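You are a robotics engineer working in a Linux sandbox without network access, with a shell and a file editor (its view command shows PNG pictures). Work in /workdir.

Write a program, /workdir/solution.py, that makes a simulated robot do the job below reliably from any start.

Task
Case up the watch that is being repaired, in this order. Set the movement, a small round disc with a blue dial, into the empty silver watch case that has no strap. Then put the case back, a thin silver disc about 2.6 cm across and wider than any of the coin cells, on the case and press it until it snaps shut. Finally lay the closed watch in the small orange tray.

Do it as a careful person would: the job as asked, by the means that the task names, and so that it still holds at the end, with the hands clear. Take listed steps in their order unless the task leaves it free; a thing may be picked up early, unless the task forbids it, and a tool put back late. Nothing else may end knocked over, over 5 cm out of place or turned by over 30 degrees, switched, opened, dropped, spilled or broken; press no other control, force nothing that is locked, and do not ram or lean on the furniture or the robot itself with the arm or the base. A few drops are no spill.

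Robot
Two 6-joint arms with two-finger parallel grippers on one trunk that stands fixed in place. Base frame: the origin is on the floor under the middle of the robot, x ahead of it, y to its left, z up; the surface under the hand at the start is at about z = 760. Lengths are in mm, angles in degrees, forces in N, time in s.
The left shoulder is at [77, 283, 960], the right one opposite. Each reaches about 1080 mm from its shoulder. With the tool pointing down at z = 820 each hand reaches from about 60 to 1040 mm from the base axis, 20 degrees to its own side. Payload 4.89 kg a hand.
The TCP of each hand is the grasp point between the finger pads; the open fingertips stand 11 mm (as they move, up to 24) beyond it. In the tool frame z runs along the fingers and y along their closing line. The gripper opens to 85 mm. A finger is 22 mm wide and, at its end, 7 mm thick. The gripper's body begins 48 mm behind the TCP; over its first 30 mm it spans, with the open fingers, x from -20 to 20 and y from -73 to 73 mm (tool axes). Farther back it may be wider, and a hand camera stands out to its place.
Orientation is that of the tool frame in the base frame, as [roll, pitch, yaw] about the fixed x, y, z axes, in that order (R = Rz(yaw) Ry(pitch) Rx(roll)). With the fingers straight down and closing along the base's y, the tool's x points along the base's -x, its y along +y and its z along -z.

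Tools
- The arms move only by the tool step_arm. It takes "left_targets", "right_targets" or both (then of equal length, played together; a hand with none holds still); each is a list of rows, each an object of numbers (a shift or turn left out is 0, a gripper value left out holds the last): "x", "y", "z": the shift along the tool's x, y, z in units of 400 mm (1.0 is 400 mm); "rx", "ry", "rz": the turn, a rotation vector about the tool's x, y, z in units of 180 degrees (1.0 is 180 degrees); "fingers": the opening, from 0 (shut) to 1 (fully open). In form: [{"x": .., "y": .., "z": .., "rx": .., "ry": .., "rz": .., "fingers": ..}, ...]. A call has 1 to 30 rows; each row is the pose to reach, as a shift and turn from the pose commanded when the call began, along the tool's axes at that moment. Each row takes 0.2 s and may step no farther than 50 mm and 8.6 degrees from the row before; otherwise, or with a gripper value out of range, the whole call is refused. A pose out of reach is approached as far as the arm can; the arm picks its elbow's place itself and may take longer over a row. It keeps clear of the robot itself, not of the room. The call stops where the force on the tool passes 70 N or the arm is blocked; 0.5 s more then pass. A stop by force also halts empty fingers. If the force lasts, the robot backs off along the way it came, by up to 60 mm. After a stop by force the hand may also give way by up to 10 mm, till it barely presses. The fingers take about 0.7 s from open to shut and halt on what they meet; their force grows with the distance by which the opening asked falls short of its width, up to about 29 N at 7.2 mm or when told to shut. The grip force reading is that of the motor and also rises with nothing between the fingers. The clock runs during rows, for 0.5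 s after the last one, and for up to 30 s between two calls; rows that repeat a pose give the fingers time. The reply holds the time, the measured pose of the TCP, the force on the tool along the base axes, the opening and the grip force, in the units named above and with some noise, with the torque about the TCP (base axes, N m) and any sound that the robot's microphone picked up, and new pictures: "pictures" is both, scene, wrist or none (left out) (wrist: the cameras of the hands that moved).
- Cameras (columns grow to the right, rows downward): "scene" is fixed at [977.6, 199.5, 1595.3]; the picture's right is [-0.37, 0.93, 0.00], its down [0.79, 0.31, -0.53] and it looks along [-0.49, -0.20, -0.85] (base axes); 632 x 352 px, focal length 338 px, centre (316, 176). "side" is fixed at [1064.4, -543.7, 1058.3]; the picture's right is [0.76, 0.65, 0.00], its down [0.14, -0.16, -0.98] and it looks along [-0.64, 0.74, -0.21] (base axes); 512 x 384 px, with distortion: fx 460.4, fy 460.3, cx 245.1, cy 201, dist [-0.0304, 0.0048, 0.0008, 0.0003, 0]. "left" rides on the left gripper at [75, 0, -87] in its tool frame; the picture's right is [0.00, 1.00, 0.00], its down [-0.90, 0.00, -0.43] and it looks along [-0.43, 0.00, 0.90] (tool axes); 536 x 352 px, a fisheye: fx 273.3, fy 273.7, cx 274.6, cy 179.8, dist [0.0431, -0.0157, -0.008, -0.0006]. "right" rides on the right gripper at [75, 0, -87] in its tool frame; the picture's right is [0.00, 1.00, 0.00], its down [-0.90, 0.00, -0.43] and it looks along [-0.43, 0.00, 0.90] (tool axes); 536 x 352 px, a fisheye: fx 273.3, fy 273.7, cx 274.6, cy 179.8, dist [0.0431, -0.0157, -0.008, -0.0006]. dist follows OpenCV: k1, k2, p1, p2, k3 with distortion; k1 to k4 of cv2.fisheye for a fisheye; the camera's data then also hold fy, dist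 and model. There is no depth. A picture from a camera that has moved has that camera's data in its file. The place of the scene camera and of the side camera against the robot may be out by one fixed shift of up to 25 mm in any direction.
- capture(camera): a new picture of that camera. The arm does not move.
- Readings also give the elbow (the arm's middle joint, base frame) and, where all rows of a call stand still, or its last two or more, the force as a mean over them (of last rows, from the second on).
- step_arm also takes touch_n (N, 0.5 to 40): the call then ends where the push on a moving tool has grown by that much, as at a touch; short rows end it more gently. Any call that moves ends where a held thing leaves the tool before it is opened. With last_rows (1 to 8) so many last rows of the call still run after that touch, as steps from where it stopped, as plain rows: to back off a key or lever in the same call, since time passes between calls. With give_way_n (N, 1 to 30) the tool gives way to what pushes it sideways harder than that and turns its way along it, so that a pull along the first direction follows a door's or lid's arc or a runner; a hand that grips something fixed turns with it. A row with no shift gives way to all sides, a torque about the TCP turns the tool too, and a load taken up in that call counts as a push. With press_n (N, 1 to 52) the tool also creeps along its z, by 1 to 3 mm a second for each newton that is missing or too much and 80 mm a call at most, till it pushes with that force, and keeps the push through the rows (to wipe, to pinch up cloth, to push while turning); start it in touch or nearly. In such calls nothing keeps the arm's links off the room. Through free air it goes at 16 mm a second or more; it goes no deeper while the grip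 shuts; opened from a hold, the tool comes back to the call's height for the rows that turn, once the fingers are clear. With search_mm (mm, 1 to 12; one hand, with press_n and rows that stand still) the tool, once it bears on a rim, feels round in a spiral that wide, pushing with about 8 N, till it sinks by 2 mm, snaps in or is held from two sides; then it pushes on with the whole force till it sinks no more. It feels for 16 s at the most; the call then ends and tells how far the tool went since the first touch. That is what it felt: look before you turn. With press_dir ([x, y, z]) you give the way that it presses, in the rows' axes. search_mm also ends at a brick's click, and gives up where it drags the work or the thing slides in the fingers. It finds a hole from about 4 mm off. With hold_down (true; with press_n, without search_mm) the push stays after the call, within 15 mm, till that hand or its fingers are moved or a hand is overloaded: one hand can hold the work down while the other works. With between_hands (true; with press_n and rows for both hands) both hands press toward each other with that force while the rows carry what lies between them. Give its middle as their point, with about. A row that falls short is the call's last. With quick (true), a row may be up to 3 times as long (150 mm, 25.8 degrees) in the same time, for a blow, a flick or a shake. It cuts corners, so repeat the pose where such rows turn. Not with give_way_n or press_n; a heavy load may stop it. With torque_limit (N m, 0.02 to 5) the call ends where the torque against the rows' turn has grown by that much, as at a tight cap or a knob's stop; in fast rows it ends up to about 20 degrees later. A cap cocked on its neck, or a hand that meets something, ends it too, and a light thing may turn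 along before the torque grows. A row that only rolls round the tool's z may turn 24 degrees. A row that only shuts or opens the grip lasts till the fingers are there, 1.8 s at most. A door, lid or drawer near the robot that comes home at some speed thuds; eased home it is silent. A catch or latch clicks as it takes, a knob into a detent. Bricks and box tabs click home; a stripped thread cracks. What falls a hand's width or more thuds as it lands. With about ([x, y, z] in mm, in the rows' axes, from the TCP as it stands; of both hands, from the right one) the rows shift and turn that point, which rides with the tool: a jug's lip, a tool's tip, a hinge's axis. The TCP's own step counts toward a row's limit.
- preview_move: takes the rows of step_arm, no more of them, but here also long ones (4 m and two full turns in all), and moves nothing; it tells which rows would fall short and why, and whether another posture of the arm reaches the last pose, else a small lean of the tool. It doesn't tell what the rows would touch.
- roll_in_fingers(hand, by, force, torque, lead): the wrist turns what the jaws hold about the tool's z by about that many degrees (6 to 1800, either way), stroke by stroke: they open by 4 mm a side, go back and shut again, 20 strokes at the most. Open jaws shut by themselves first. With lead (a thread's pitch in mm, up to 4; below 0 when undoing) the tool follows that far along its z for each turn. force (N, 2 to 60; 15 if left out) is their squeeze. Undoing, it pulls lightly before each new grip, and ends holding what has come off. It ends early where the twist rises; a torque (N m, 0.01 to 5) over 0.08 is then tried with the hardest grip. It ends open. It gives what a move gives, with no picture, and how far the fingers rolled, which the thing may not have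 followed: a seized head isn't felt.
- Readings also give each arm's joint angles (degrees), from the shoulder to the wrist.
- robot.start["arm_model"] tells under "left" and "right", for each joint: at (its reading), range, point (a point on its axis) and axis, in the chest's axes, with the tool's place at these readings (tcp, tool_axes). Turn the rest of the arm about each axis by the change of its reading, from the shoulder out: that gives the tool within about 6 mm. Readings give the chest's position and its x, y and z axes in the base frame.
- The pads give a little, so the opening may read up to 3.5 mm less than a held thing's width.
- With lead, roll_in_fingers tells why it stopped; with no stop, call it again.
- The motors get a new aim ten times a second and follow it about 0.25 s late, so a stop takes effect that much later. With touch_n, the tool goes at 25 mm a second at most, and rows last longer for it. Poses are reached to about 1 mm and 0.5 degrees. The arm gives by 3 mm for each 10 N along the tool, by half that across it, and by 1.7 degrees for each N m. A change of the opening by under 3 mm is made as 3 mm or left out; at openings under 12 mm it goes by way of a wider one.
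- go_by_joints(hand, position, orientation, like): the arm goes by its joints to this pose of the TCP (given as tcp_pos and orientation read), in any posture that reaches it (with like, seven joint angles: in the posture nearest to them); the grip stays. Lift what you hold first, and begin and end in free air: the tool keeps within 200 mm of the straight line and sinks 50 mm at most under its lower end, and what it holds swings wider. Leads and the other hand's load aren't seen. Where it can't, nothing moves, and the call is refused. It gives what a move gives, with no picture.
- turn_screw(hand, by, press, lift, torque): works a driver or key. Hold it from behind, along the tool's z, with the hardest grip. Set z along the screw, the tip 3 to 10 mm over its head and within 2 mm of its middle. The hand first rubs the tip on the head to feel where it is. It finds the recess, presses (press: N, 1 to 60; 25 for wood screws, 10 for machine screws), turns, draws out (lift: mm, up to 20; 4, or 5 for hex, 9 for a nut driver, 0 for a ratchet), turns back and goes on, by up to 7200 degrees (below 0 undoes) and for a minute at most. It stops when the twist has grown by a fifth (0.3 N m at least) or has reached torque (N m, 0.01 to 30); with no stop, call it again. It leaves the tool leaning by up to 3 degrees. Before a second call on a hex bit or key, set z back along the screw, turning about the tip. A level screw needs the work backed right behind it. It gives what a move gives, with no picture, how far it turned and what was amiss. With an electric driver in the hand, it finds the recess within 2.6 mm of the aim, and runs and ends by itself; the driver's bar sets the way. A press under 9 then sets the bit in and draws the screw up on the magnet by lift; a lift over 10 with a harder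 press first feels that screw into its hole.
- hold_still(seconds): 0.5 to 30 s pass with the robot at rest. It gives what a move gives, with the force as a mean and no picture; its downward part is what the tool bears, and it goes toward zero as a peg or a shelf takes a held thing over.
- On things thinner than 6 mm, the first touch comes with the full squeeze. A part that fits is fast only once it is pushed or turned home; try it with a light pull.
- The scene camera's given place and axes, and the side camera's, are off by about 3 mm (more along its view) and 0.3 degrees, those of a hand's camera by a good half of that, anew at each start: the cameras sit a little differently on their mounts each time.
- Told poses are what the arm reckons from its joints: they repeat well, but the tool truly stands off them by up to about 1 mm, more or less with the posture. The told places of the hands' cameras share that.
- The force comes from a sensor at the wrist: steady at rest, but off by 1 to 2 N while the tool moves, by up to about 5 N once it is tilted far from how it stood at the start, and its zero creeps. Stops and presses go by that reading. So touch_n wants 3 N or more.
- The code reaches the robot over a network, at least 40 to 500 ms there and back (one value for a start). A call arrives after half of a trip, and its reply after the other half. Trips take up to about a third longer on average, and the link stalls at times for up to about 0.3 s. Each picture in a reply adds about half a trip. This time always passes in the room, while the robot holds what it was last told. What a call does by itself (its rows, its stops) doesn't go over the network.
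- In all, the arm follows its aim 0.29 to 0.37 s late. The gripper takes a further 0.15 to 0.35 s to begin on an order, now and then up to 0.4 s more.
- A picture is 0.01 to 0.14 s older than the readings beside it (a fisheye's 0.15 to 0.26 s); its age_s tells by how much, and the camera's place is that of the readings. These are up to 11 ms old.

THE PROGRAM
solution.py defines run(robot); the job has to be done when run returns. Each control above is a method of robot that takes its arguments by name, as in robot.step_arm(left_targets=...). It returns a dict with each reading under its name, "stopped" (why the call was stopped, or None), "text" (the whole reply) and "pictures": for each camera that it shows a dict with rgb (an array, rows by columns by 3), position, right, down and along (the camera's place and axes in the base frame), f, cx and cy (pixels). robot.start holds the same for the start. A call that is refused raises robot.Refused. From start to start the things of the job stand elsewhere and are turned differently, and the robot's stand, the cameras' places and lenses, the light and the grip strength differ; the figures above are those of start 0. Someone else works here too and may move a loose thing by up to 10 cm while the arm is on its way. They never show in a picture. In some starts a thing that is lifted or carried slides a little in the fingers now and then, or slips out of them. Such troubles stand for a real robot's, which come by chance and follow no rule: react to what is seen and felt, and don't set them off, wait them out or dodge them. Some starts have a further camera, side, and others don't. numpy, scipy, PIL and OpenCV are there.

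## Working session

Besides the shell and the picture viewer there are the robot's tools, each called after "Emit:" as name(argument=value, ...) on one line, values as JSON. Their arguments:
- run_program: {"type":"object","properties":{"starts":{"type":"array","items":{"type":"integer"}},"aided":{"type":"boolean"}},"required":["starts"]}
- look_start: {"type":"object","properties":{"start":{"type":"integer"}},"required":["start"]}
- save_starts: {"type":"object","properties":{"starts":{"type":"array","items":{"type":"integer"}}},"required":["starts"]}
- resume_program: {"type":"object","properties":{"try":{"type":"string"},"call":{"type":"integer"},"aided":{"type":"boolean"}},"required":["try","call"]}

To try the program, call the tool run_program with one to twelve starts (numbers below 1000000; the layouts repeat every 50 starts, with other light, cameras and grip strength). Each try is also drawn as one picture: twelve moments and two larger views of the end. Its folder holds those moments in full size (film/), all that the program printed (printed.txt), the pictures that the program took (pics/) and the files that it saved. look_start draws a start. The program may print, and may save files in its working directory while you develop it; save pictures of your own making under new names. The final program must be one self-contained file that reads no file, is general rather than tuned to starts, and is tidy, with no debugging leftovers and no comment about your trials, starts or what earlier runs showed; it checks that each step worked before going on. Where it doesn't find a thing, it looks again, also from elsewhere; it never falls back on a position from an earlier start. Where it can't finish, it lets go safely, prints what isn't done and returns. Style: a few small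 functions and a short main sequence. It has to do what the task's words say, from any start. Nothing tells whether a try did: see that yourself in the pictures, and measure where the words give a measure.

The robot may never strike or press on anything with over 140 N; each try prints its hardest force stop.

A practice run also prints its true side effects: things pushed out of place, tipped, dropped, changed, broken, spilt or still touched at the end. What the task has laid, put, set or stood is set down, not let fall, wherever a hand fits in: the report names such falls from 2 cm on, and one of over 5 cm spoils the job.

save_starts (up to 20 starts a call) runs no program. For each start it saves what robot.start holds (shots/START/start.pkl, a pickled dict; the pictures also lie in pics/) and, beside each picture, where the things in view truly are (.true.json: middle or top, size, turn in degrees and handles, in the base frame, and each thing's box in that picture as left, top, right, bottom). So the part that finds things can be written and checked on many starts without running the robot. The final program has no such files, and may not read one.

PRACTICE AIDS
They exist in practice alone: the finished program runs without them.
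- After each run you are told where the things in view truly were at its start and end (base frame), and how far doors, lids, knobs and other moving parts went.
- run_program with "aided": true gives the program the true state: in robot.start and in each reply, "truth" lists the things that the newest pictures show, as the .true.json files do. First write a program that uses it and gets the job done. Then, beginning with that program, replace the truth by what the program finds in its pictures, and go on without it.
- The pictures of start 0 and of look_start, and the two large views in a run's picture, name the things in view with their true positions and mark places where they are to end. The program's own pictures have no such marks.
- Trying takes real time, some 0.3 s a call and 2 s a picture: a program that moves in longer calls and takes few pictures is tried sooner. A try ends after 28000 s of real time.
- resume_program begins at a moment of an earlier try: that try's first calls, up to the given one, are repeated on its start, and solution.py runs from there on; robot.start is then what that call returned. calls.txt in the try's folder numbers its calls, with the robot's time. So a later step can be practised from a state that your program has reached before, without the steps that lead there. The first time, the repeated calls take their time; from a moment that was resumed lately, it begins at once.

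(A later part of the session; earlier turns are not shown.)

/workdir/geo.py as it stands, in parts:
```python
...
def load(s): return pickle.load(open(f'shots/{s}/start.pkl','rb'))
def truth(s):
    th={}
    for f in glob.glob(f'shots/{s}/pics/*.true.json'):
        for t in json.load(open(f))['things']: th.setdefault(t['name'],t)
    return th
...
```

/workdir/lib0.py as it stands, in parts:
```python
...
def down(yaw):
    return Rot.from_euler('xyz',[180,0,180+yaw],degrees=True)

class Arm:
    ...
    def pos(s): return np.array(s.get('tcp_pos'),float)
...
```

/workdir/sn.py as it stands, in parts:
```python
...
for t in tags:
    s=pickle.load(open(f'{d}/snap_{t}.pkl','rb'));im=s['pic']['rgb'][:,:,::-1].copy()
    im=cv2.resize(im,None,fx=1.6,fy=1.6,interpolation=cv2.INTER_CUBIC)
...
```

View /workdir/v/a.png

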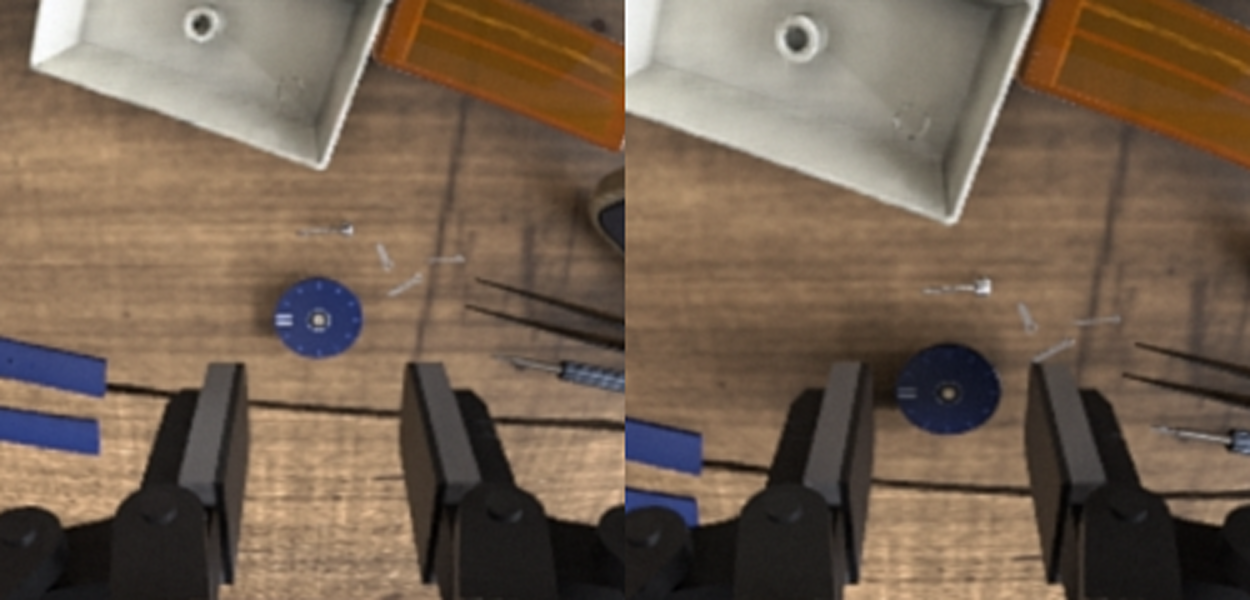

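```bash
cd /workdir; cat > main0.py <<'E'
def run(robot):
    L=Arm(robot,'left');R=Arm(robot,'right')
    cp=L.pos.copy();cr=L.rot
    def go(p,r=None,step=45,hold=0,tag=''):
        nonlocal cp,cr
        r=cr if r is None else r
        d=cr.inv().apply(np.array(p,float)-cp);w=(cr.inv()*r).as_rotvec(degrees=True)
        n=int(max(1,np.ceil(np.linalg.norm(d)/step),np.ceil(np.linalg.norm(w)/8)))
        rows=[dict(zip(('x','y','z','rx','ry','rz'),map(float,np.r_[d/400,w/180]*i/n))) for i in range(1,n+1)]
        L.last=robot.step_arm(left_targets=rows+[rows[-1]]*hold)
        dd=np.array(p,float)-cp
        cp=np.array(p,float);cr=r
        print(np.round(dd,1),'err',np.round(L.pos-cp,1),np.round((L.rot*cr.inv()).as_rotvec(degrees=True),1),tag)
    def still():
        L.last=robot.hold_still(seconds=1); print('   still err',np.round(L.pos-cp,1),np.round((L.rot*cr.inv()).as_rotvec(degrees=True),1))
    go([400,200,900],down(0));still()
    go([400,200,820]);still()
    for d in ([0,0,-10],[0,0,-1],[0,0,-.3],[0,0,-.3],[0,0,.3],[0,0,.3],[0,0,1],[.3,0,0],[.3,0,0],[.3,0,0],[1,0,0],[-.3,0,0],[-.3,0,0],[-1,0,0],[0,.3,0],[0,.3,0],[0,1,0],[0,-.3,0],[0,-.3,0],[0,-1,0],[0,0,0],[0,0,0],[30,0,0],[0,30,0],[-30,0,0],[0,-30,0],[0,0,10],[0,0,-10],[0,0,10],[0,0,-10]):
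        go(cp+d)
    still()
    go(cp,down(90));go(cp,down(0));go(cp,down(-90));go(cp,down(0))
E
cat lib0.py main0.py > solution.py
```

```text
(no output)
```

Emit:
run_program(starts=[3])

```text
start 3: the program ran to its end; ended at 64 s after 39 calls; force stops 0; side effects: none; picture: runs/005_start3/film.png
truly, at the start (base frame, mm): watch movement middle [817.0, 59.0, 762.0], turned 90.0 degrees; watch case well top [433.0, -77.0, 763.0], turned -32.0 degrees; watch case middle [433.0, -77.0, 763.0], turned 46.0 degrees; orange parts tray top [413.0, 24.0, 763.0], turned -56.0 degrees; lid middle [515.0, -425.0, 970.0], turned 90.0 degrees; stopped watch middle [520.0, 280.0, 765.0], turned 176.0 degrees; blue watch short strap middle [518.0, 227.0, 762.0], turned to -0.0 degrees (shut -100.0, open 35.0); eyeglass loupe middle [550.0, -250.0, 776.0], turned 90.0 degrees; blue watch long strap middle [526.0, 344.0, 762.0], turned to -0.1 degrees (shut -100.0, open 35.0); water bottle middle [515.0, -425.0, 866.0], turned 90.0 degrees; movement holder middle [525.0, -185.0, 765.0], turned 90.0 degrees; press lever middle [739.0, 216.0, 850.0], turned to 0.0 degrees (shut -59.0, open 7.0); case back middle [365.0, 170.0, 771.0], turned 90.0 degrees; tape roll middle [683.0, -148.0, 784.0], turned 90.0 degrees; cell box lid middle [656.0, 166.0, 781.0], turned to -0.0 degrees (shut 0.0, open 150.0); black cap middle [365.0, 170.0, 765.0], turned 90.0 degrees
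truly, at the end (base frame, mm): watch movement middle [817.0, 59.0, 762.0], turned 90.0 degrees; watch case well top [433.0, -77.0, 763.0], turned -32.0 degrees; watch case middle [433.0, -77.0, 763.0], turned 46.0 degrees; orange parts tray top [413.0, 24.0, 763.0], turned -56.0 degrees; case back middle [365.0, 170.0, 771.0], turned 90.0 degrees; black cap middle [365.0, 170.0, 765.0], turned 90.0 degrees; blue watch short strap middle [518.0, 227.0, 762.0], turned to -0.0 degrees (shut -100.0, open 35.0); stopped watch middle [520.0, 280.0, 765.0], turned 176.0 degrees; parts tray middle [413.0, 24.0, 769.0], turned -60.0 degrees; blue watch long strap middle [526.0, 344.0, 762.0], turned to -0.1 degrees (shut -100.0, open 35.0); lid middle [515.0, -425.0, 970.0], turned 90.0 degrees; bar box lid middle [529.0, 0.0, 777.0], turned to -0.0 degrees (shut 0.0, open 170.0); spring bar box middle [528.0, 0.0, 768.0], turned 90.0 degrees; heart mirror middle [646.0, 101.0, 773.0], turned 90.0 degrees; cell box lid middle [656.0, 166.0, 781.0], turned to -0.0 degrees (shut 0.0, open 150.0); cell box middle [656.0, 166.0, 770.0], turned 82.0 degrees
truly, parts that move: blue watch short strap turns from -100 (shut) to 35 (open) degrees: -0 at the start, -0 to -0 on the way, -0 at the end; blue watch long strap turns from -100 (shut) to 35 (open) degrees: -0.1 at the start, -0.1 to -0.1 on the way, -0.1 at the end; press lever turns from -59 (shut) to 7 (open) degrees: 0 at the start, 0 to 0 on the way, 0 at the end; cell box lid turns from 0 (shut) to 150 (open) degrees: -0 at the start, -0 to -0 on the way, -0 at the end; bar box lid turns from 0 (shut) to 170 (open) degrees: -0 at the start, -0 to -0 on the way, -0 at the end
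[ -99.1  -56.  -137.2] err [-0.1  0.3 -0.1] [ 0.1 -0.1  0.1] 
   still err [-0.1  0.2 -0.3] [-0.  0. -0.]
[  0.   0. -80.] err [ 0.2 -0.3  0.3] [-0.  0. -0.] 
   still err [ 0.2 -0.1  0.3] [-0.  0. -0.]
[  0.   0. -10.] err [ 0.4 -0.1 -0.1] [-0.  0. -0.] 
[ 0.  0. -1.] err [0.4 0.  0.2] [-0.  0. -0.] 
[ 0.   0.  -0.3] err [0.4 0.  0.5] [-0.  0. -0.] 
[ 0.   0.  -0.3] err [ 0.3 -0.1 -0. ] [-0.  0. -0.] 
[0.  0.  0.3] err [ 0.3 -0.1 -0.2] [-0.  0. -0.] 
[0.  0.  0.3] err [ 0.5 -0.2  0.5] [-0.  -0.1 -0. ] 
[0. 0. 1.] err [ 0.3 -0.2  0.1] [-0.  0. -0.] 
[0.3 0.  0. ] err [ 0.  -0.2  0.2] [-0.  0. -0.] 
[0.3 0.  0. ] err [-0.3 -0.2  0.2] [-0.  0. -0.] 
[0.3 0.  0. ] err [0.2 0.2 0.3] [-0.  0. -0.] 
[1. 0. 0.] err [ 0.8 -0.1  0.2] [-0.  0. -0.] 
[-0.3  0.   0. ] err [ 1.1 -0.1  0.2] [-0.  0. -0.] 
[-0.3  0.   0. ] err [ 0.5 -0.5  0.1] [-0.  0. -0.] 
[-1.  0.  0.] err [0.3 0.  0.2] [-0.  -0.1 -0. ] 
[0.  0.3 0. ] err [ 0.4 -0.3  0.2] [-0.  0. -0.] 
[0.  0.3 0. ] err [ 0.4 -0.6  0.2] [-0.  0. -0.] 
[0. 1. 0.] err [ 0.6 -0.5  0.2] [-0.  0. -0.] 
[ 0.  -0.3  0. ] err [ 0.7 -0.2  0.2] [-0.  0. -0.] 
[ 0.  -0.3  0. ] err [0.7 0.1 0.2] [-0.  0. -0.] 
[ 0. -1.  0.] err [ 0.1 -0.2  0.3] [-0.  0. -0.] 
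[0. 0. 0.] err [ 0.1 -0.2  0.3] [-0.  0. -0.] 
[0. 0. 0.] err [ 0.1 -0.2  0.3] [-0.  0. -0.] 
[30.  0.  0.] err [ 0.8 -0.1  0.1] [-0.  0. -0.] 
[ 0. 30.  0.] err [ 0.5 -0.3  0. ] [-0.1 -0.1 -0. ] 
[-30.   0.   0.] err [ 0.4 -0.6  0. ] [-0.  -0.1 -0. ] 
[  0. -30.   0.] err [-0.1 -0.1  0.4] [ 0.1 -0.  -0. ] 
[ 0.  0. 10.] err [-0.1  0.  -0.4] [-0.  -0.1 -0. ] 
[  0.   0. -10.] err [ 0.  -0.1  0.4] [-0.  0. -0.] 
[ 0.  0. 10.] err [ 0.   0.1 -0.1] [-0.  -0.1 -0. ] 
[  0.   0. -10.] err [ 0.3 -0.2 -0.3] [-0.  0. -0.] 
   still err [ 0.3 -0.2  0. ] [-0.  0. -0.]
[0. 0. 0.] err [ 0.4 -0.2  0. ] [ 0. -0.  0.] 
[0. 0. 0.] err [ 0.4 -0.3  0.1] [ 0.  -0.1  0.1] 
[0. 0. 0.] err [ 0.5 -0.4  0.1] [-0.1  0.1  0.2] 
[0. 0. 0.] err [ 0.5 -0.4  0.2] [ 0.  -0.1  0.1]
```

```bash
cd /workdir; cat > lib1.py <<'E'
import numpy as np, cv2, pickle
from scipy.spatial.transform import Rotation as Rot

def down(yaw):
    return Rot.from_euler('xyz',[180,0,180+yaw],degrees=True)

class Arm:
    def __init__(s,robot,name):
        s.robot=robot;s.name=name;s.last=robot.start
        s.cp=s.pos;s.cr=s.rot
    def get(s,k): return s.last[f'{s.name}_{k}']
    @property
    def pos(s): return np.array(s.get('tcp_pos'),float)
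    @property
    def rot(s): return Rot.from_euler('xyz',s.get('orientation'),degrees=True)
    def move(s,pos,rot=None,step=45,fingers=None,hold=0,quiet=False,**kw):
        rot=s.cr if rot is None else rot; pos=np.array(pos,float)
        d=s.cr.inv().apply(pos-s.cp);w=(s.cr.inv()*rot).as_rotvec(degrees=True)
        n=int(max(1,np.ceil(np.linalg.norm(d)/step),np.ceil(np.linalg.norm(w)/8)))
        assert n+hold<=30
        rows=[dict(zip(('x','y','z','rx','ry','rz'),map(float,np.r_[d/400,w/180]*i/n))) for i in range(1,n+1)]
        if fingers is not None:
            for r in rows: r['fingers']=fingers/85
        s.last=s.robot.step_arm(**{s.name+'_targets':rows+[rows[-1]]*hold},**kw)
        if s.last['stopped'] and np.linalg.norm(d)>1e-6:
            u=(pos-s.cp)/np.linalg.norm(pos-s.cp); s.cp=s.cp+u*((s.pos-s.cp)@u)
        else: s.cp=pos
        s.cr=rot
        if 'press_n' in kw: s.cp=s.pos
        if not quiet: s.show(np.round(pos,1))
        return s.last
    def show(s,tag):
        extra=[l for l in s.last['text'].split('\n') if not l.startswith(('left','right','time','chest','stopped'))]
        print(s.last['time_s'],tag,'at',s.pos,'F',s.get('force'),'w',s.get('width'),s.get('grasp_force'),(s.last['stopped'] or '')[:60],extra)
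    def fine(s,pos,tol=0.25):
        pos=np.array(pos,float)
        s.move(pos,quiet=True,step=10)
        for i in range(6):
            e=pos-s.pos
            if np.abs(e).max()<=tol: break
            s.move(s.cp+e*0.8,quiet=True)
        s.show(('fine',i,np.round(pos,1).tolist()))
    def grip(s,w,**kw):
        s.last=s.robot.step_arm(**{s.name+'_targets':[dict(fingers=w/85)]},**kw); s.show(('grip',w))
    def snap(s,tag):
        r=s.robot.capture(camera=s.name)
        pickle.dump(dict(pic=r['pictures'][s.name],pos=s.pos,ori=s.get('orientation'),width=s.get('width'),truth=r.get('truth')),open(f'snap_{tag}.pkl','wb'))
        s.truth={t['name']:t for t in r.get('truth',[])}
        for n in ('watch movement','case back','watch case'):
            if n in s.truth: t=s.truth[n];print('     ',tag,n,t['centre'],t['yaw'],t['tilt'],t['foot_top_z'])
        return r
    def at(s,name):
        t=s.truth[name];return np.array(t.get('centre',t.get('top')),float)
E
cat > main0.py <<'E'
def run(robot):
    L=Arm(robot,'left');R=Arm(robot,'right')
    R.move([450,-450,1100],down(0))
    L.move([400,100,1050],down(0),fingers=30); L.snap('hi'); mov=L.at('watch movement'); back=np.array([365,170,771.])
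    L.move(mov+[0,0,240],down(0))
    L.move(mov+[0,0,60]); L.snap('m60'); mov=L.at('watch movement')
    L.move(mov+[0,0,30]); L.fine([*mov[:2],785.6]); L.snap('m0')
    L.grip(0); L.snap('m1')
    L.move(L.cp+[0,0,30],step=10); L.snap('m2')
    L.move(L.cp+[0,0,150]); 
    case=L.at('watch case')
    L.move(case+[30,0,150]); L.move(case+[30,0,50]); L.snap('c1'); case=L.at('watch case')
    L.move(case+[30,0,50]); L.snap('c2'); case=L.at('watch case')
    L.fine([*case[:2],796]); L.snap('c3')
    L.move([*L.cp[:2],784],step=0.5,touch_n=3); L.snap('c4')
    L.move(L.cp+[0,0,0.5]); L.grip(26); L.move(L.cp+[0,0,20],step=10); L.snap('c5')
    L.move(case+[50,0,50]); L.snap('c6')
    L.move(back+[0,0,60],fingers=36); L.snap('b0'); back=L.at('case back')
    L.fine([*back[:2],793.2]); L.snap('b1')
    L.grip(0); L.snap('b2'); L.move(L.cp+[0,0,30],step=10); L.snap('b3')
    L.move(case+[35,0,50]); L.snap('b4'); case=L.at('watch case')
    L.fine([*case[:2],798]); L.snap('b5')
    L.move([*L.cp[:2],786],step=0.5,touch_n=3); L.snap('b6')
    L.move(L.cp+[0,0,0.3]); L.grip(31); L.move(L.cp+[0,0,20],step=10); L.snap('b7')
    L.grip(0); L.fine([*case[:2],798]); L.move([*L.cp[:2],786],step=0.5,touch_n=3)
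    for f in (10,20,30,40,50):
        L.move(L.cp,hold=6,press_n=f)
    L.move(L.cp+[0,0,30],step=10); L.grip(36); L.snap('b8')
E
cat lib1.py main0.py > solution.py
```

```text
(no output)
```

Emit:
run_program(starts=[3], aided=true)

```text
start 3: the program ran to its end; ended at 130 s after 83 calls; force stops 0; side effects: none; picture: runs/006_start3/film.png
truly, at the start (base frame, mm): watch movement middle [817.0, 59.0, 762.0], turned 90.0 degrees; watch case well top [433.0, -77.0, 763.0], turned -32.0 degrees; watch case middle [433.0, -77.0, 763.0], turned 46.0 degrees; orange parts tray top [413.0, 24.0, 763.0], turned -56.0 degrees; lid middle [515.0, -425.0, 970.0], turned 90.0 degrees; stopped watch middle [520.0, 280.0, 765.0], turned 176.0 degrees; blue watch short strap middle [518.0, 227.0, 762.0], turned to -0.0 degrees (shut -100.0, open 35.0); eyeglass loupe middle [550.0, -250.0, 776.0], turned 90.0 degrees; blue watch long strap middle [526.0, 344.0, 762.0], turned to -0.1 degrees (shut -100.0, open 35.0); water bottle middle [515.0, -425.0, 866.0], turned 90.0 degrees; movement holder middle [525.0, -185.0, 765.0], turned 90.0 degrees; press lever middle [739.0, 216.0, 850.0], turned to 0.0 degrees (shut -59.0, open 7.0); case back middle [365.0, 170.0, 771.0], turned 90.0 degrees; tape roll middle [683.0, -148.0, 784.0], turned 90.0 degrees; cell box lid middle [656.0, 166.0, 781.0], turned to -0.0 degrees (shut 0.0, open 150.0); black cap middle [365.0, 170.0, 765.0], turned 90.0 degrees
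truly, at the end (base frame, mm): watch movement middle [817.0, 65.0, 762.0], turned 91.0 degrees; watch case well top [434.0, -74.0, 763.0], turned -31.0 degrees; watch case middle [434.0, -74.0, 763.0], turned 47.0 degrees; orange parts tray top [413.0, 24.0, 763.0], turned -56.0 degrees; parts tray middle [413.0, 24.0, 769.0], turned -60.0 degrees; bar box lid middle [529.0, 0.0, 777.0], turned to -0.0 degrees (shut 0.0, open 170.0); spring bar box middle [528.0, 0.0, 768.0], turned 90.0 degrees; black watch short strap middle [567.0, -92.0, 762.0], turned to 0.6 degrees (shut -100.0, open 35.0); lid middle [515.0, -425.0, 970.0], turned 90.0 degrees; movement holder middle [525.0, -185.0, 765.0], turned 90.0 degrees; black chronograph middle [624.0, -81.0, 766.0], turned 99.0 degrees; eyeglass loupe middle [550.0, -250.0, 776.0], turned 90.0 degrees; strap buckle middle [666.0, -20.0, 764.0], turned 100.0 degrees; black watch head middle [635.0, 56.0, 766.0], turned 120.0 degrees; bracelet watch middle [670.0, 15.0, 773.0], turned 28.0 degrees; black cap middle [366.0, 171.0, 765.0], turned 91.0 degrees
truly, parts that move: blue watch short strap turns from -100 (shut) to 35 (open) degrees: -0 at the start, -0 to -0 on the way, -0 at the end; blue watch long strap turns from -100 (shut) to 35 (open) degrees: -0.1 at the start, -0.1 to -0.1 on the way, -0.1 at the end; press lever turns from -59 (shut) to 7 (open) degrees: 0 at the start, 0 to 0 on the way, 0 at the end; cell box lid turns from 0 (shut) to 150 (open) degrees: -0 at the start, -0 to -0 on the way, -0 at the end; press ram slides from -14 (shut) to 2 (open) mm: 0 at the start, 0 to 0 on the way, 0 at the end; bar box lid turns from 0 (shut) to 170 (open) degrees: -0 at the start, -0 to -0 on the way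, -0 at the end; tester arm turns from 0 (shut) to 36 (open) degrees: -0 at the start, -0 to -0 on the way, -0 at the end; green watch long strap turns from -25 (shut) to 70 (open) degrees: -0 at the start, -0 to -0 on the way, -0 at the end
75.9 [364.4 170.3 823.2] at [365.2 170.2 818.7] F [0.1, 0.3, 0.1] w 0.0 34.6 stopped in row 3 (left hand): the held thing left the tool;  []
      b3 watch movement [817.0, 65.0, 762.0] 91.0 0 [760.0, 765.0]
      b3 case back [365.0, 172.0, 771.0] 91.0 0 [770.0, 771.0]
      b3 watch case [433.0, -76.0, 763.0] 46.0 0 [760.0, 767.0]
79.0 [468. -77. 813.] at [469.1 -77.3 813.3] F [-0.2, 0.3, 0.3] w 0.0 34.0  []
      b4 watch movement [817.0, 65.0, 762.0] 91.0 0 [760.0, 765.0]
      b4 watch case [433.0, -76.0, 763.0] 46.0 0 [760.0, 767.0]
85.6 ('fine', 3, [433.0, -76.0, 798.0]) at [433.1 -75.9 798.2] F [-0.1, 0.1, 0.1] w 0.0 34.2  []
      b5 watch movement [817.0, 65.0, 762.0] 91.0 0 [760.0, 765.0]
      b5 watch case [433.0, -76.0, 763.0] 46.0 0 [760.0, 767.0]
90.7 [431.7 -75.8 786. ] at [433.3 -76.2 790.7] F [0.2, 0.1, 0.7] w 0.0 33.0 stopped in row 17 (left hand): the force on the tool changed []
      b6 watch movement [817.0, 65.0, 762.0] 91.0 0 [760.0, 765.0]
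      b6 watch case [433.0, -76.0, 763.0] 46.0 0 [760.0, 767.0]
92.7 [431.7 -75.8 791. ] at [433.3 -76.2 790.7] F [0.3, 0.1, 0.5] w 0.0 32.8  []
94.6 ('grip', 31) at [433.3 -76.2 790.7] F [0.6, 0.1, 0.2] w 30.8 0.0  []
96.2 [431.7 -75.8 811. ] at [433.  -75.8 811.6] F [0.4, 0.3, -0.4] w 30.8 0.1  []
      b7 watch movement [817.0, 65.0, 762.0] 91.0 0 [760.0, 765.0]
      b7 case back [365.0, 172.0, 771.0] 91.0 0 [770.0, 771.0]
      b7 watch case [434.0, -74.0, 763.0] 47.0 0 [760.0, 767.0]
98.6 ('grip', 0) at [433.  -75.8 811.2] F [0.4, 0.1, -0.3] w 0.0 34.4  []
108.2 ('fine', 5, [433.0, -76.0, 798.0]) at [433.6 -76.  798.2] F [-0.1, 0.0, 0.2] w 0.0 34.5  []
112.7 [431.5 -75.6 786. ] at [433.4 -75.9 791. ] F [0.3, 0.0, 0.7] w 0.0 33.3 stopped in row 17 (left hand): the force on the tool changed []
115.2 [431.5 -75.6 791. ] at [433.5 -76.  790.8] F [-1.3, 1.8, 10.3] w 0.0 32.7  []
117.7 [433.5 -76.  790.8] at [433.7 -76.2 790.6] F [-2.8, 3.2, 19.2] w 0.0 33.2  []
120.3 [433.7 -76.2 790.6] at [433.9 -76.4 790.5] F [-2.7, 3.0, 28.7] w 0.0 32.8  []
122.8 [433.9 -76.4 790.5] at [434.3 -76.5 790.6] F [-4.9, 5.4, 40.2] w 0.0 33.4  []
125.3 [434.3 -76.5 790.6] at [434.5 -76.9 790.6] F [-3.0, 6.2, 48.5] w 0.0 33.0  []
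127.1 [434.5 -76.9 820.6] at [432.5 -75.7 798.9] F [0.2, -0.1, -0.2] w 0.0 34.6  []
129.0 ('grip', 36) at [432.6 -75.8 799.1] F [0.6, 0.0, 0.1] w 36.0 0.1  []
      b8 watch movement [817.0, 65.0, 762.0] 91.0 0 [760.0, 765.0]
      b8 watch case [434.0, -74.0, 763.0] 47.0 0 [760.0, 767.0]
```

```bash
cd /workdir; head -42 runs/006_start3/printed.txt | cut -c1-190; python3 - <<'E'
import pickle
from geo import *
d='runs/006_start3'
def L(t): return pickle.load(open(f'{d}/snap_{t}.pkl','rb'))
ims=[]
for t in ['m0','m1','m2','b1','b2','b3']:
    im=cv2.resize(L(t)['pic']['rgb'][160:290,200:360,::-1],None,fx=2.8,fy=2.8,interpolation=cv2.INTER_CUBIC);cv2.putText(im,t,(5,25),0,0.8,(0,255,255),2);ims.append(im)
cv2.imwrite('v/a.png',np.vstack([np.hstack(ims[:3]),np.hstack(ims[3:])]))
E
```

```text
2.1 [ 450. -450. 1100.] at [ 449.7 -449.8 1099.8] F [0.3, 0.3, 0.0] w 85.2 0.1  []
4.2 [ 400.  100. 1050.] at [ 399.7   99.5 1049.6] F [0.1, 0.3, 0.2] w 30.4 0.1  []
      hi watch movement [817.0, 59.0, 762.0] 90.0 0 [760.0, 765.0]
      hi case back [365.0, 170.0, 771.0] 90.0 0 [770.0, 771.0]
      hi watch case [433.0, -77.0, 763.0] 46.0 0 [760.0, 767.0]
8.2 [ 817.   59. 1002.] at [ 817.7   59.2 1001.4] F [0.0, 0.3, -0.4] w 30.4 0.0  []
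10.2 [817.  59. 822.] at [817.6  59.3 822.3] F [0.2, 0.3, 0.2] w 30.4 0.0  []
      m60 watch movement [817.0, 59.0, 762.0] 90.0 0 [760.0, 765.0]
      m60 watch case [433.0, -77.0, 763.0] 46.0 0 [760.0, 767.0]
12.2 [817.  59. 792.] at [817.4  59.2 792.2] F [0.4, 0.3, -0.3] w 30.4 0.0  []
21.6 ('fine', 5, [817.0, 59.0, 785.6]) at [816.6  58.7 785.9] F [0.5, 0.1, -0.2] w 30.4 0.0  []
      m0 watch movement [817.0, 59.0, 762.0] 90.0 0 [760.0, 765.0]
      m0 watch case [433.0, -77.0, 763.0] 46.0 0 [760.0, 767.0]
24.3 ('grip', 0) at [816.8  58.6 788.6] F [-0.7, 0.8, 5.4] w 0.0 31.3  []
      m1 watch movement [818.0, 61.0, 762.0] 90.0 0 [760.0, 765.0]
      m1 watch case [433.0, -77.0, 763.0] 46.0 0 [760.0, 767.0]
26.7 [816.   58.9 815.3] at [816.2  59.1 815.5] F [0.3, 0.2, -0.4] w 0.0 31.7  []
      m2 watch movement [817.0, 65.0, 762.0] 91.0 0 [760.0, 765.0]
      m2 watch case [433.0, -77.0, 763.0] 46.0 0 [760.0, 767.0]
29.5 [816.   58.9 965.3] at [816.5  59.1 965.8] F [0.4, 0.0, -0.4] w 0.0 31.4  []
32.4 [463. -77. 913.] at [463.4 -77.2 912.7] F [0.1, 0.4, -0.2] w 0.0 31.7  []
34.1 [463. -77. 813.] at [463.5 -76.8 812.9] F [0.0, -0.1, 0.0] w 0.0 31.7  []
      c1 watch movement [817.0, 65.0, 762.0] 91.0 0 [760.0, 765.0]
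      c1 watch case [433.0, -77.0, 763.0] 46.0 0 [760.0, 767.0]
36.2 [463. -77. 813.] at [463.7 -76.7 812.9] F [0.2, 0.2, 0.2] w 0.0 31.7  []
      c2 watch movement [817.0, 65.0, 762.0] 91.0 0 [760.0, 765.0]
      c2 watch case [433.0, -77.0, 763.0] 46.0 0 [760.0, 767.0]
46.9 ('fine', 5, [433.0, -77.0, 796.0]) at [432.7 -77.2 796.3] F [0.4, 0.2, 0.4] w 0.0 31.7  []
      c3 watch movement [817.0, 65.0, 762.0] 91.0 0 [760.0, 765.0]
      c3 case back [365.0, 170.0, 771.0] 90.0 0 [770.0, 771.0]
      c3 watch case [433.0, -77.0, 763.0] 46.0 0 [760.0, 767.0]
51.8 [432.2 -76.8 784. ] at [433.  -77.4 790.9] F [0.5, 0.3, 0.5] w 0.0 32.8 stopped in row 16 (left hand): the force on the tool changed []
      c4 watch movement [817.0, 65.0, 762.0] 91.0 0 [760.0, 765.0]
      c4 case back [365.0, 170.0, 771.0] 90.0 0 [770.0, 771.0]
      c4 watch case [433.0, -77.0, 763.0] 46.0 0 [760.0, 767.0]
54.0 [432.2 -76.8 791.4] at [433.  -77.4 790.9] F [0.3, 0.4, 0.5] w 0.0 32.9  []
56.0 ('grip', 26) at [432.6 -76.8 791.3] F [0.5, 0.5, 0.1] w 26.0 0.0  []
57.5 [432.2 -76.8 811.4] at [432.5 -77.5 811.7] F [0.0, 0.0, -0.2] w 26.0 0.1  []
      c5 watch movement [817.0, 65.0, 762.0] 91.0 0 [760.0, 765.0]
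      c5 case back [365.0, 170.0, 771.0] 90.0 0 [770.0, 771.0]
      c5 watch case [433.0, -76.0, 763.0] 46.0 0 [760.0, 767.0]
59.8 [483. -77. 813.] at [484.  -77.3 813.5] F [-0.1, 0.1, -0.3] w 26.0 0.1  []
```

View /workdir/v/a.png

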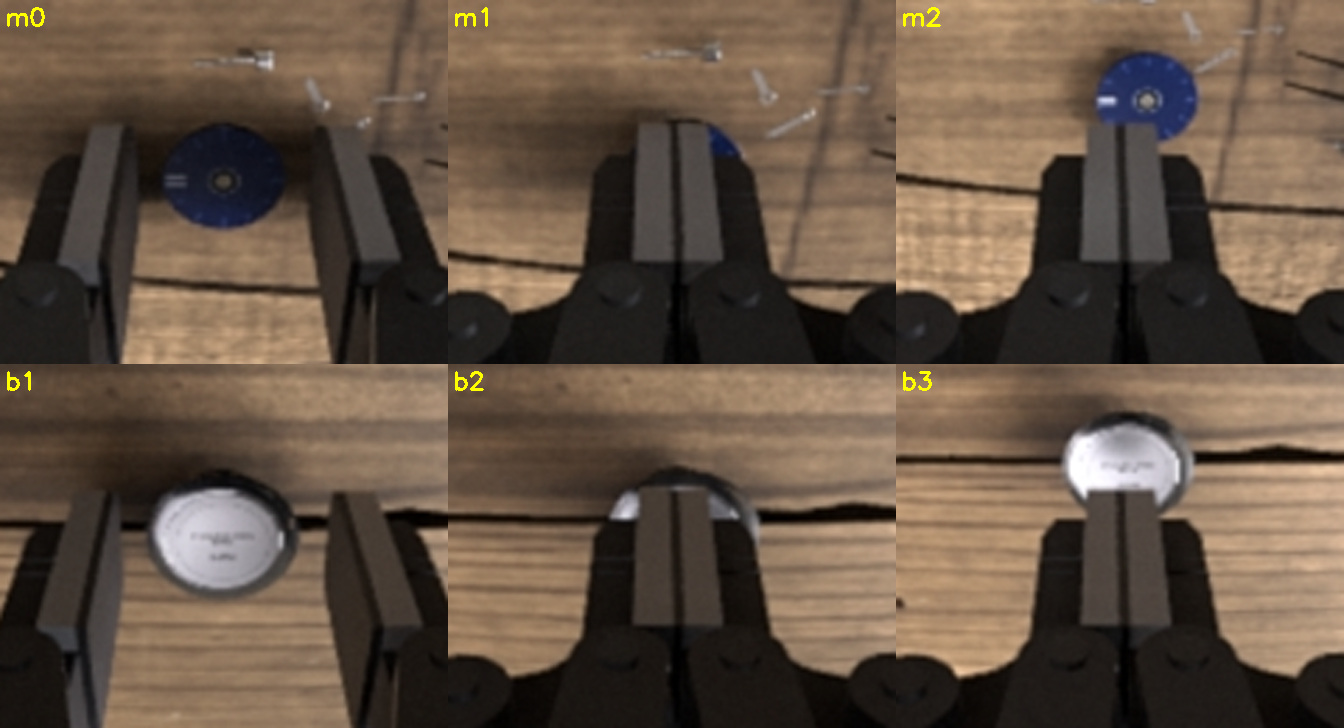

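```bash
cd /workdir; cat > main0.py <<'E'
def run(robot):
    L=Arm(robot,'left');R=Arm(robot,'right')
    R.move([450,-450,1100],down(0))
    L.move([400,100,1050],down(0),fingers=34); L.snap('hi'); mov=L.at('watch movement'); back=np.array([365,170,771.])
    L.move(back+[0,0,40])
    for z,w in ((792,25),(792,24),(792,22),(793.2,25),(793.2,24),(793.8,24.5)):
        L.move([*back[:2],z]); L.grip(w); L.move(L.cp+[0,0,8],step=4); L.snap(f'b{z}_{w}'); L.move(L.cp-[0,0,8],step=4,quiet=True); L.grip(34)
    L.move(back+[0,0,240],fingers=28)
    L.move(mov+[0,0,240],down(0))
    L.move(mov+[0,0,60]); L.snap('m60'); mov=L.at('watch movement')
    L.move(mov+[0,0,30])
    for z,w in ((785,20),(785,19),(785.7,20),(785.7,19),(786.2,20)):
        L.move([*mov[:2],z]); L.grip(w); L.move(L.cp+[0,0,8],step=4); L.snap(f'm{z}_{w}'); L.move(L.cp-[0,0,8],step=4,quiet=True); L.grip(28)
    L.move(mov+[0,0,60])
E
sed -i "s/for n in ('watch movement','case back','watch case'):/for n in getattr(s,'watch',('watch movement','case back','watch case')):/" lib1.py
cat lib1.py main0.py > solution.py
```

```text
(no output)
```

Emit:
run_program(starts=[3], aided=true)

```text
start 3: the program ran to its end; ended at 118 s after 76 calls; force stops 0; side effects: none; picture: runs/007_start3/film.png
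truly, at the start (base frame, mm): watch movement middle [817.0, 59.0, 762.0], turned 90.0 degrees; watch case well top [433.0, -77.0, 763.0], turned -32.0 degrees; watch case middle [433.0, -77.0, 763.0], turned 46.0 degrees; orange parts tray top [413.0, 24.0, 763.0], turned -56.0 degrees; lid middle [515.0, -425.0, 970.0], turned 90.0 degrees; stopped watch middle [520.0, 280.0, 765.0], turned 176.0 degrees; blue watch short strap middle [518.0, 227.0, 762.0], turned to -0.0 degrees (shut -100.0, open 35.0); eyeglass loupe middle [550.0, -250.0, 776.0], turned 90.0 degrees; blue watch long strap middle [526.0, 344.0, 762.0], turned to -0.1 degrees (shut -100.0, open 35.0); water bottle middle [515.0, -425.0, 866.0], turned 90.0 degrees; movement holder middle [525.0, -185.0, 765.0], turned 90.0 degrees; press lever middle [739.0, 216.0, 850.0], turned to 0.0 degrees (shut -59.0, open 7.0); case back middle [365.0, 170.0, 771.0], turned 90.0 degrees; tape roll middle [683.0, -148.0, 784.0], turned 90.0 degrees; cell box lid middle [656.0, 166.0, 781.0], turned to -0.0 degrees (shut 0.0, open 150.0); black cap middle [365.0, 170.0, 765.0], turned 90.0 degrees
truly, at the end (base frame, mm): watch movement middle [817.0, 59.0, 762.0], turned 90.0 degrees; watch case well top [433.0, -77.0, 763.0], turned -32.0 degrees; watch case middle [433.0, -77.0, 763.0], turned 46.0 degrees; orange parts tray top [413.0, 24.0, 763.0], turned -56.0 degrees; winding crown middle [796.0, 60.0, 761.0], turned 98.0 degrees; stand foot middle [748.0, 35.0, 771.0], turned 71.0 degrees; empty lighter middle [752.0, 93.0, 765.0], turned 73.0 degrees; blue strap middle [833.0, -12.0, 761.0], turned 78.0 degrees; buckle strap middle [855.0, -13.0, 761.0], turned 83.0 degrees; grey screwdriver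 middle [835.0, 132.0, 763.0], turned 80.0 degrees; green watch long strap middle [725.0, 59.0, 771.0], turned to -0.0 degrees (shut -25.0, open 70.0); tweezer leaf middle [830.0, 160.0, 764.0], turned to -0.0 degrees (shut 0.0, open 4.0); blue strap end middle [828.0, -39.0, 761.0], turned to -0.0 degrees (shut -100.0, open 100.0); black tweezers middle [823.0, 151.0, 764.0], turned 75.0 degrees; buckle strap end middle [852.0, -39.0, 761.0], turned to -0.3 degrees (shut -100.0, open 100.0); green watch middle [719.0, 127.0, 772.0], turned 145.0 degrees
truly, parts that move: blue watch short strap turns from -100 (shut) to 35 (open) degrees: -0 at the start, -0 to -0 on the way, -0 at the end; blue watch long strap turns from -100 (shut) to 35 (open) degrees: -0.1 at the start, -0.1 to -0.1 on the way, -0.1 at the end; press lever turns from -59 (shut) to 7 (open) degrees: 0 at the start, 0 to 0 on the way, 0 at the end; cell box lid turns from 0 (shut) to 150 (open) degrees: -0 at the start, -0 to -0 on the way, -0 at the end; press ram slides from -14 (shut) to 2 (open) mm: 0 at the start, 0 to 0 on the way, 0 at the end; bar box lid turns from 0 (shut) to 170 (open) degrees: -0 at the start, -0 to -0 on the way, -0 at the end; tester arm turns from 0 (shut) to 36 (open) degrees: -0 at the start, -0 to -0 on the way, -0 at the end; green watch long strap turns from -25 (shut) to 70 (open) degrees: -0 at the start, -0 to -0 on the way, -0 at the end
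    m60 watch case [433.0, -77.0, 763.0] 46.0 0 [760.0, 767.0]
68.7 [817.  59. 792.] at [817.4  59.8 793.2] F [0.0, 0.0, -0.3] w 27.6 0.1  []
70.0 [817.  59. 785.] at [817.3  59.8 785.7] F [0.1, -0.2, 0.1] w 27.6 0.1  []
71.6 ('grip', 20) at [817.3  59.2 787.3] F [-0.3, 0.1, 3.5] w 19.6 0.3  []
73.1 [817.  59. 793.] at [817.4  59.5 794. ] F [0.5, 0.1, -0.2] w 19.6 0.1  []
      m785_20 watch movement [817.0, 59.0, 762.0] 90.0 0 [760.0, 765.0]
      m785_20 watch case [433.0, -77.0, 763.0] 46.0 0 [760.0, 767.0]
77.0 ('grip', 28) at [817.4  59.4 786.5] F [0.3, 0.2, 0.8] w 27.6 0.1  []
78.4 [817.  59. 785.] at [817.4  59.4 786.5] F [0.3, 0.5, 0.5] w 27.6 0.0  []
84.5 ('grip', 19) at [817.3  59.5 787.7] F [-0.1, 0.8, 3.0] w 18.8 0.4  []
86.1 [817.  59. 793.] at [816.8  60.4 793.9] F [0.2, 0.1, -0.5] w 18.8 0.1  []
      m785_19 watch movement [817.0, 59.0, 762.0] 90.0 0 [760.0, 765.0]
      m785_19 watch case [433.0, -77.0, 763.0] 46.0 0 [760.0, 767.0]
90.1 ('grip', 28) at [817.3  59.9 785.6] F [0.1, 0.3, 0.2] w 27.6 0.0  []
91.4 [817.   59.  785.7] at [817.2  59.9 786.9] F [0.0, -0.1, 0.3] w 27.6 0.1  []
92.9 ('grip', 20) at [817.3  59.8 787.5] F [0.2, -0.2, 2.0] w 19.6 0.0  []
94.5 [817.   59.  793.7] at [817.2  60.1 795. ] F [-0.1, 0.3, -0.3] w 19.6 0.0  []
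      m785.7_20 watch movement [817.0, 60.0, 762.0] 90.0 0 [760.0, 765.0]
      m785.7_20 watch case [433.0, -77.0, 763.0] 46.0 0 [760.0, 767.0]
98.3 ('grip', 28) at [817.1  60.2 786.3] F [-0.2, 0.2, 0.8] w 27.6 0.2  []
99.7 [817.   59.  785.7] at [817.1  60.1 786.4] F [0.0, -0.1, 0.6] w 27.6 0.1  []
101.4 ('grip', 19) at [817.3  59.9 788.2] F [-0.3, 0.0, 2.3] w 16.0 0.0  []
103.6 [817.   59.  793.7] at [817.2  59.8 794.7] F [0.5, 0.2, -0.2] w 19.2 0.0  []
      m785.7_19 watch movement [817.0, 60.0, 762.0] 90.0 0 [760.0, 765.0]
      m785.7_19 watch case [433.0, -77.0, 763.0] 46.0 0 [760.0, 767.0]
107.6 ('grip', 28) at [817.2  59.8 786.2] F [0.2, 0.6, 0.5] w 28.4 0.0  []
108.9 [817.   59.  786.2] at [817.3  59.9 787.5] F [0.2, 0.3, 0.3] w 28.4 0.1  []
110.7 ('grip', 20) at [817.3  59.9 787.5] F [0.3, 0.4, 0.3] w 20.4 0.0  []
112.2 [817.   59.  794.2] at [817.2  59.9 795. ] F [0.0, -0.1, -0.1] w 20.4 0.0  []
      m786.2_20 watch movement [817.0, 60.0, 762.0] 90.0 0 [760.0, 765.0]
      m786.2_20 watch case [433.0, -77.0, 763.0] 46.0 0 [760.0, 767.0]
116.2 ('grip', 28) at [817.2  59.8 787.1] F [0.2, 0.3, 0.8] w 28.4 0.0  []
117.5 [817.  59. 822.] at [817.4  59.7 823.3] F [-0.1, 0.2, -0.4] w 28.4 0.1  []
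```

```bash
cd /workdir; d=$(ls -d runs/* | tail -1); grep -vE "watch case|  b.* watch movement|'grip', (34|28)" $d/printed.txt | cut -c1-130
```

```text
2.1 [ 450. -450. 1100.] at [ 449.  -449.9 1099.9] F [0.4, 0.4, -0.1] w 85.2 0.1  []
4.2 [ 400.  100. 1050.] at [ 399.6   99.6 1049.7] F [0.1, 0.3, 0.2] w 34.4 0.1  []
      hi watch movement [817.0, 59.0, 762.0] 90.0 0 [760.0, 765.0]
      hi case back [365.0, 170.0, 771.0] 90.0 0 [770.0, 771.0]
7.3 [365. 170. 811.] at [365.2 170.  811.5] F [0.4, 0.1, 0.6] w 34.4 0.1  []
8.6 [365. 170. 792.] at [364.9 170.1 792.2] F [0.2, -0.2, 0.2] w 34.4 0.0  []
10.3 ('grip', 25) at [364.8 170.1 792.4] F [0.2, -0.5, 0.4] w 25.6 0.9  []
11.9 [365. 170. 800.] at [364.9 170.  799.6] F [0.5, 0.6, -0.4] w 25.2 0.0  []
      b792_25 case back [365.0, 170.0, 770.0] 90.0 0 [770.0, 771.0]
17.3 [365. 170. 792.] at [365.2 170.1 792.4] F [-0.2, 0.2, 0.2] w 34.4 0.1  []
19.2 ('grip', 24) at [365.5 170.2 791.2] F [0.1, 0.3, 0.4] w 23.6 0.0 stopped in row 1 (left hand): the held thing left the tool; 
20.8 [365. 170. 800.] at [365.1 170.2 799.5] F [-0.4, -0.1, 0.0] w 23.6 0.1  []
      b792_24 case back [365.0, 184.0, 766.0] 91.0 27 [760.0, 773.0]
26.0 [365. 170. 792.] at [365.3 170.2 791.4] F [-0.1, -0.2, -0.1] w 33.6 0.1  []
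28.0 ('grip', 22) at [365.1 170.1 791.6] F [-0.2, -0.2, 1.9] w 21.6 1.0  []
29.5 [365. 170. 800.] at [365.2 170.3 798.8] F [-0.1, 0.4, -0.1] w 21.6 0.1  []
      b792_22 case back [365.0, 183.0, 767.0] 90.0 28 [760.0, 773.0]
34.8 [365.  170.  793.2] at [365.1 170.3 792.1] F [-0.2, 0.3, 0.1] w 34.4 0.0  []
36.5 ('grip', 25) at [365.1 170.3 792.1] F [-0.2, 0.2, -0.1] w 24.4 0.0  []
38.0 [365.  170.  801.2] at [365.2 170.  800.3] F [0.4, 0.4, -0.2] w 24.4 0.0  []
      b793.2_25 case back [365.0, 184.0, 767.0] 90.0 28 [760.0, 773.0]
43.3 [365.  170.  793.2] at [365.2 170.3 792.2] F [-0.2, 0.1, 0.1] w 34.4 0.0  []
45.0 ('grip', 24) at [365.2 170.3 792.2] F [0.0, 0.3, 0.3] w 23.6 0.1  []
46.6 [365.  170.  801.2] at [365.1 170.1 800.4] F [0.1, 0.3, -0.1] w 23.6 0.0  []
      b793.2_24 case back [365.0, 184.0, 767.0] 90.0 28 [760.0, 773.0]
51.8 [365.  170.  793.8] at [365.3 170.2 792.5] F [-0.1, 0.4, 0.0] w 34.4 0.1  []
53.7 ('grip', 24.5) at [365.3 170.2 792.5] F [0.0, 0.5, -0.1] w 24.4 0.0  []
55.3 [365.  170.  801.8] at [365.3 170.3 800.6] F [0.0, 0.5, -0.3] w 24.4 0.0  []
      b793.8_24.5 case back [365.0, 184.0, 767.0] 90.0 28 [760.0, 773.0]
61.4 [ 365.  170. 1011.] at [ 364.2  171.  1009.7] F [0.0, 0.5, -0.4] w 27.6 0.1  []
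64.7 [ 817.   59. 1002.] at [ 816.6   59.9 1002.9] F [-0.2, -0.2, -0.1] w 27.6 0.0  []
66.7 [817.  59. 822.] at [817.2  59.8 823.3] F [0.0, 0.0, 0.1] w 27.6 0.1  []
      m60 watch movement [817.0, 59.0, 762.0] 90.0 0 [760.0, 765.0]
68.7 [817.  59. 792.] at [817.4  59.8 793.2] F [0.0, 0.0, -0.3] w 27.6 0.1  []
70.0 [817.  59. 785.] at [817.3  59.8 785.7] F [0.1, -0.2, 0.1] w 27.6 0.1  []
71.6 ('grip', 20) at [817.3  59.2 787.3] F [-0.3, 0.1, 3.5] w 19.6 0.3  []
73.1 [817.  59. 793.] at [817.4  59.5 794. ] F [0.5, 0.1, -0.2] w 19.6 0.1  []
      m785_20 watch movement [817.0, 59.0, 762.0] 90.0 0 [760.0, 765.0]
78.4 [817.  59. 785.] at [817.4  59.4 786.5] F [0.3, 0.5, 0.5] w 27.6 0.0  []
84.5 ('grip', 19) at [817.3  59.5 787.7] F [-0.1, 0.8, 3.0] w 18.8 0.4  []
86.1 [817.  59. 793.] at [816.8  60.4 793.9] F [0.2, 0.1, -0.5] w 18.8 0.1  []
      m785_19 watch movement [817.0, 59.0, 762.0] 90.0 0 [760.0, 765.0]
91.4 [817.   59.  785.7] at [817.2  59.9 786.9] F [0.0, -0.1, 0.3] w 27.6 0.1  []
92.9 ('grip', 20) at [817.3  59.8 787.5] F [0.2, -0.2, 2.0] w 19.6 0.0  []
94.5 [817.   59.  793.7] at [817.2  60.1 795. ] F [-0.1, 0.3, -0.3] w 19.6 0.0  []
      m785.7_20 watch movement [817.0, 60.0, 762.0] 90.0 0 [760.0, 765.0]
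99.7 [817.   59.  785.7] at [817.1  60.1 786.4] F [0.0, -0.1, 0.6] w 27.6 0.1  []
101.4 ('grip', 19) at [817.3  59.9 788.2] F [-0.3, 0.0, 2.3] w 16.0 0.0  []
103.6 [817.   59.  793.7] at [817.2  59.8 794.7] F [0.5, 0.2, -0.2] w 19.2 0.0  []
      m785.7_19 watch movement [817.0, 60.0, 762.0] 90.0 0 [760.0, 765.0]
108.9 [817.   59.  786.2] at [817.3  59.9 787.5] F [0.2, 0.3, 0.3] w 28.4 0.1  []
110.7 ('grip', 20) at [817.3  59.9 787.5] F [0.3, 0.4, 0.3] w 20.4 0.0  []
112.2 [817.   59.  794.2] at [817.2  59.9 795. ] F [0.0, -0.1, -0.1] w 20.4 0.0  []
      m786.2_20 watch movement [817.0, 60.0, 762.0] 90.0 0 [760.0, 765.0]
117.5 [817.  59. 822.] at [817.4  59.7 823.3] F [-0.1, 0.2, -0.4] w 28.4 0.1  []
```

```bash
cd /workdir; cat > crop.py <<'E'
import sys,pickle,cv2,numpy as np,glob
d=sorted(glob.glob('runs/*'))[-1] if sys.argv[1]=='last' else glob.glob(f'runs/{sys.argv[1]}*')[0]
x0,x1,y0,y1,k,n=map(float,sys.argv[2].split(','));n=int(n)
ims=[]
for t in sys.argv[3:]:
    s=pickle.load(open(f'{d}/snap_{t}.pkl','rb'))
    im=cv2.resize(s['pic']['rgb'][int(y0):int(y1),int(x0):int(x1),::-1],None,fx=k,fy=k,interpolation=cv2.INTER_CUBIC);cv2.putText(im,t,(5,20),0,0.6,(0,255,255),2);ims.append(im)
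while len(ims)%n: ims.append(ims[0]*0)
cv2.imwrite('v/a.png',np.vstack([np.hstack(ims[i:i+n]) for i in range(0,len(ims),n)]))
E
python3 crop.py last 215,345,175,285,3,3 b792_25 b792_24 m785_20
```

```text
(no output)
```

View /workdir/v/a.png

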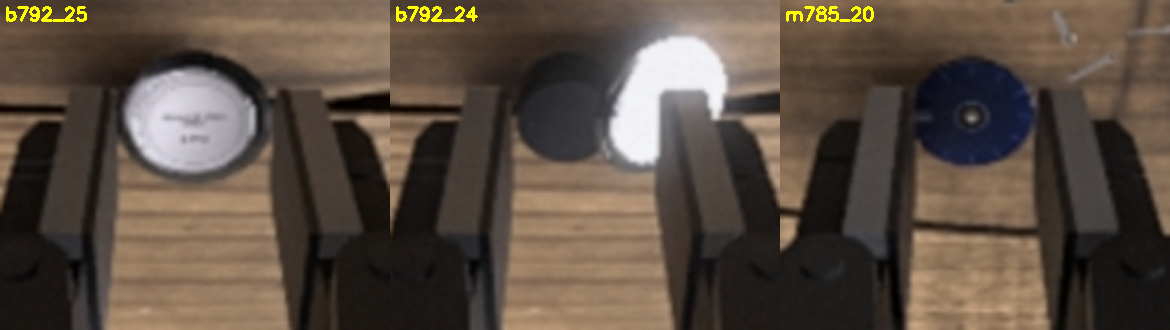

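```bash
cd /workdir; cat > main0.py <<'E'
def run(robot):
    L=Arm(robot,'left');R=Arm(robot,'right')
    R.move([450,-450,1100],down(0),quiet=True)
    L.move([400,100,1050],down(0),fingers=34,quiet=True); L.snap('hi'); mov=L.at('watch movement'); back=np.array([365,170,771.])
    L.watch=['case back']
    L.move(back+[0,0,40],quiet=True)
    def trial(p,z,w,op,tag):
        L.fine([*p[:2],z],tol=0.35); L.grip(w); c=L.cp.copy(); L.move(c+[0,0,8],step=4); L.snap(f'{tag}{z}_{w}'); L.move(c+[0,0,0.3],step=4,quiet=True); L.grip(op)
    for z,w in ((787,23),(787,0),(789,23),(789,0),(790.5,23),(790.5,0),(791.5,0)):
        trial(back,z,w,34,'b')
    L.watch=['watch movement']
    L.move(back+[0,0,240],fingers=26,quiet=True)
    L.move(mov+[0,0,240],down(0),quiet=True)
    L.move(mov+[0,0,60],quiet=True); L.snap('m60'); mov=L.at('watch movement')
    L.move(mov+[0,0,27],quiet=True)
    L.move(mov+[0,0,17],step=.5,touch_n=3); z0=round(L.pos[2],1)
    for z,w in ((z0+.3,18),(z0+.3,0),(z0+.8,18),(z0+.8,0)):
        trial(mov,round(z,1),w,26,'m')
    L.move(mov+[0,0,60])
E
cat lib1.py main0.py > solution.py
```

```text
(no output)
```

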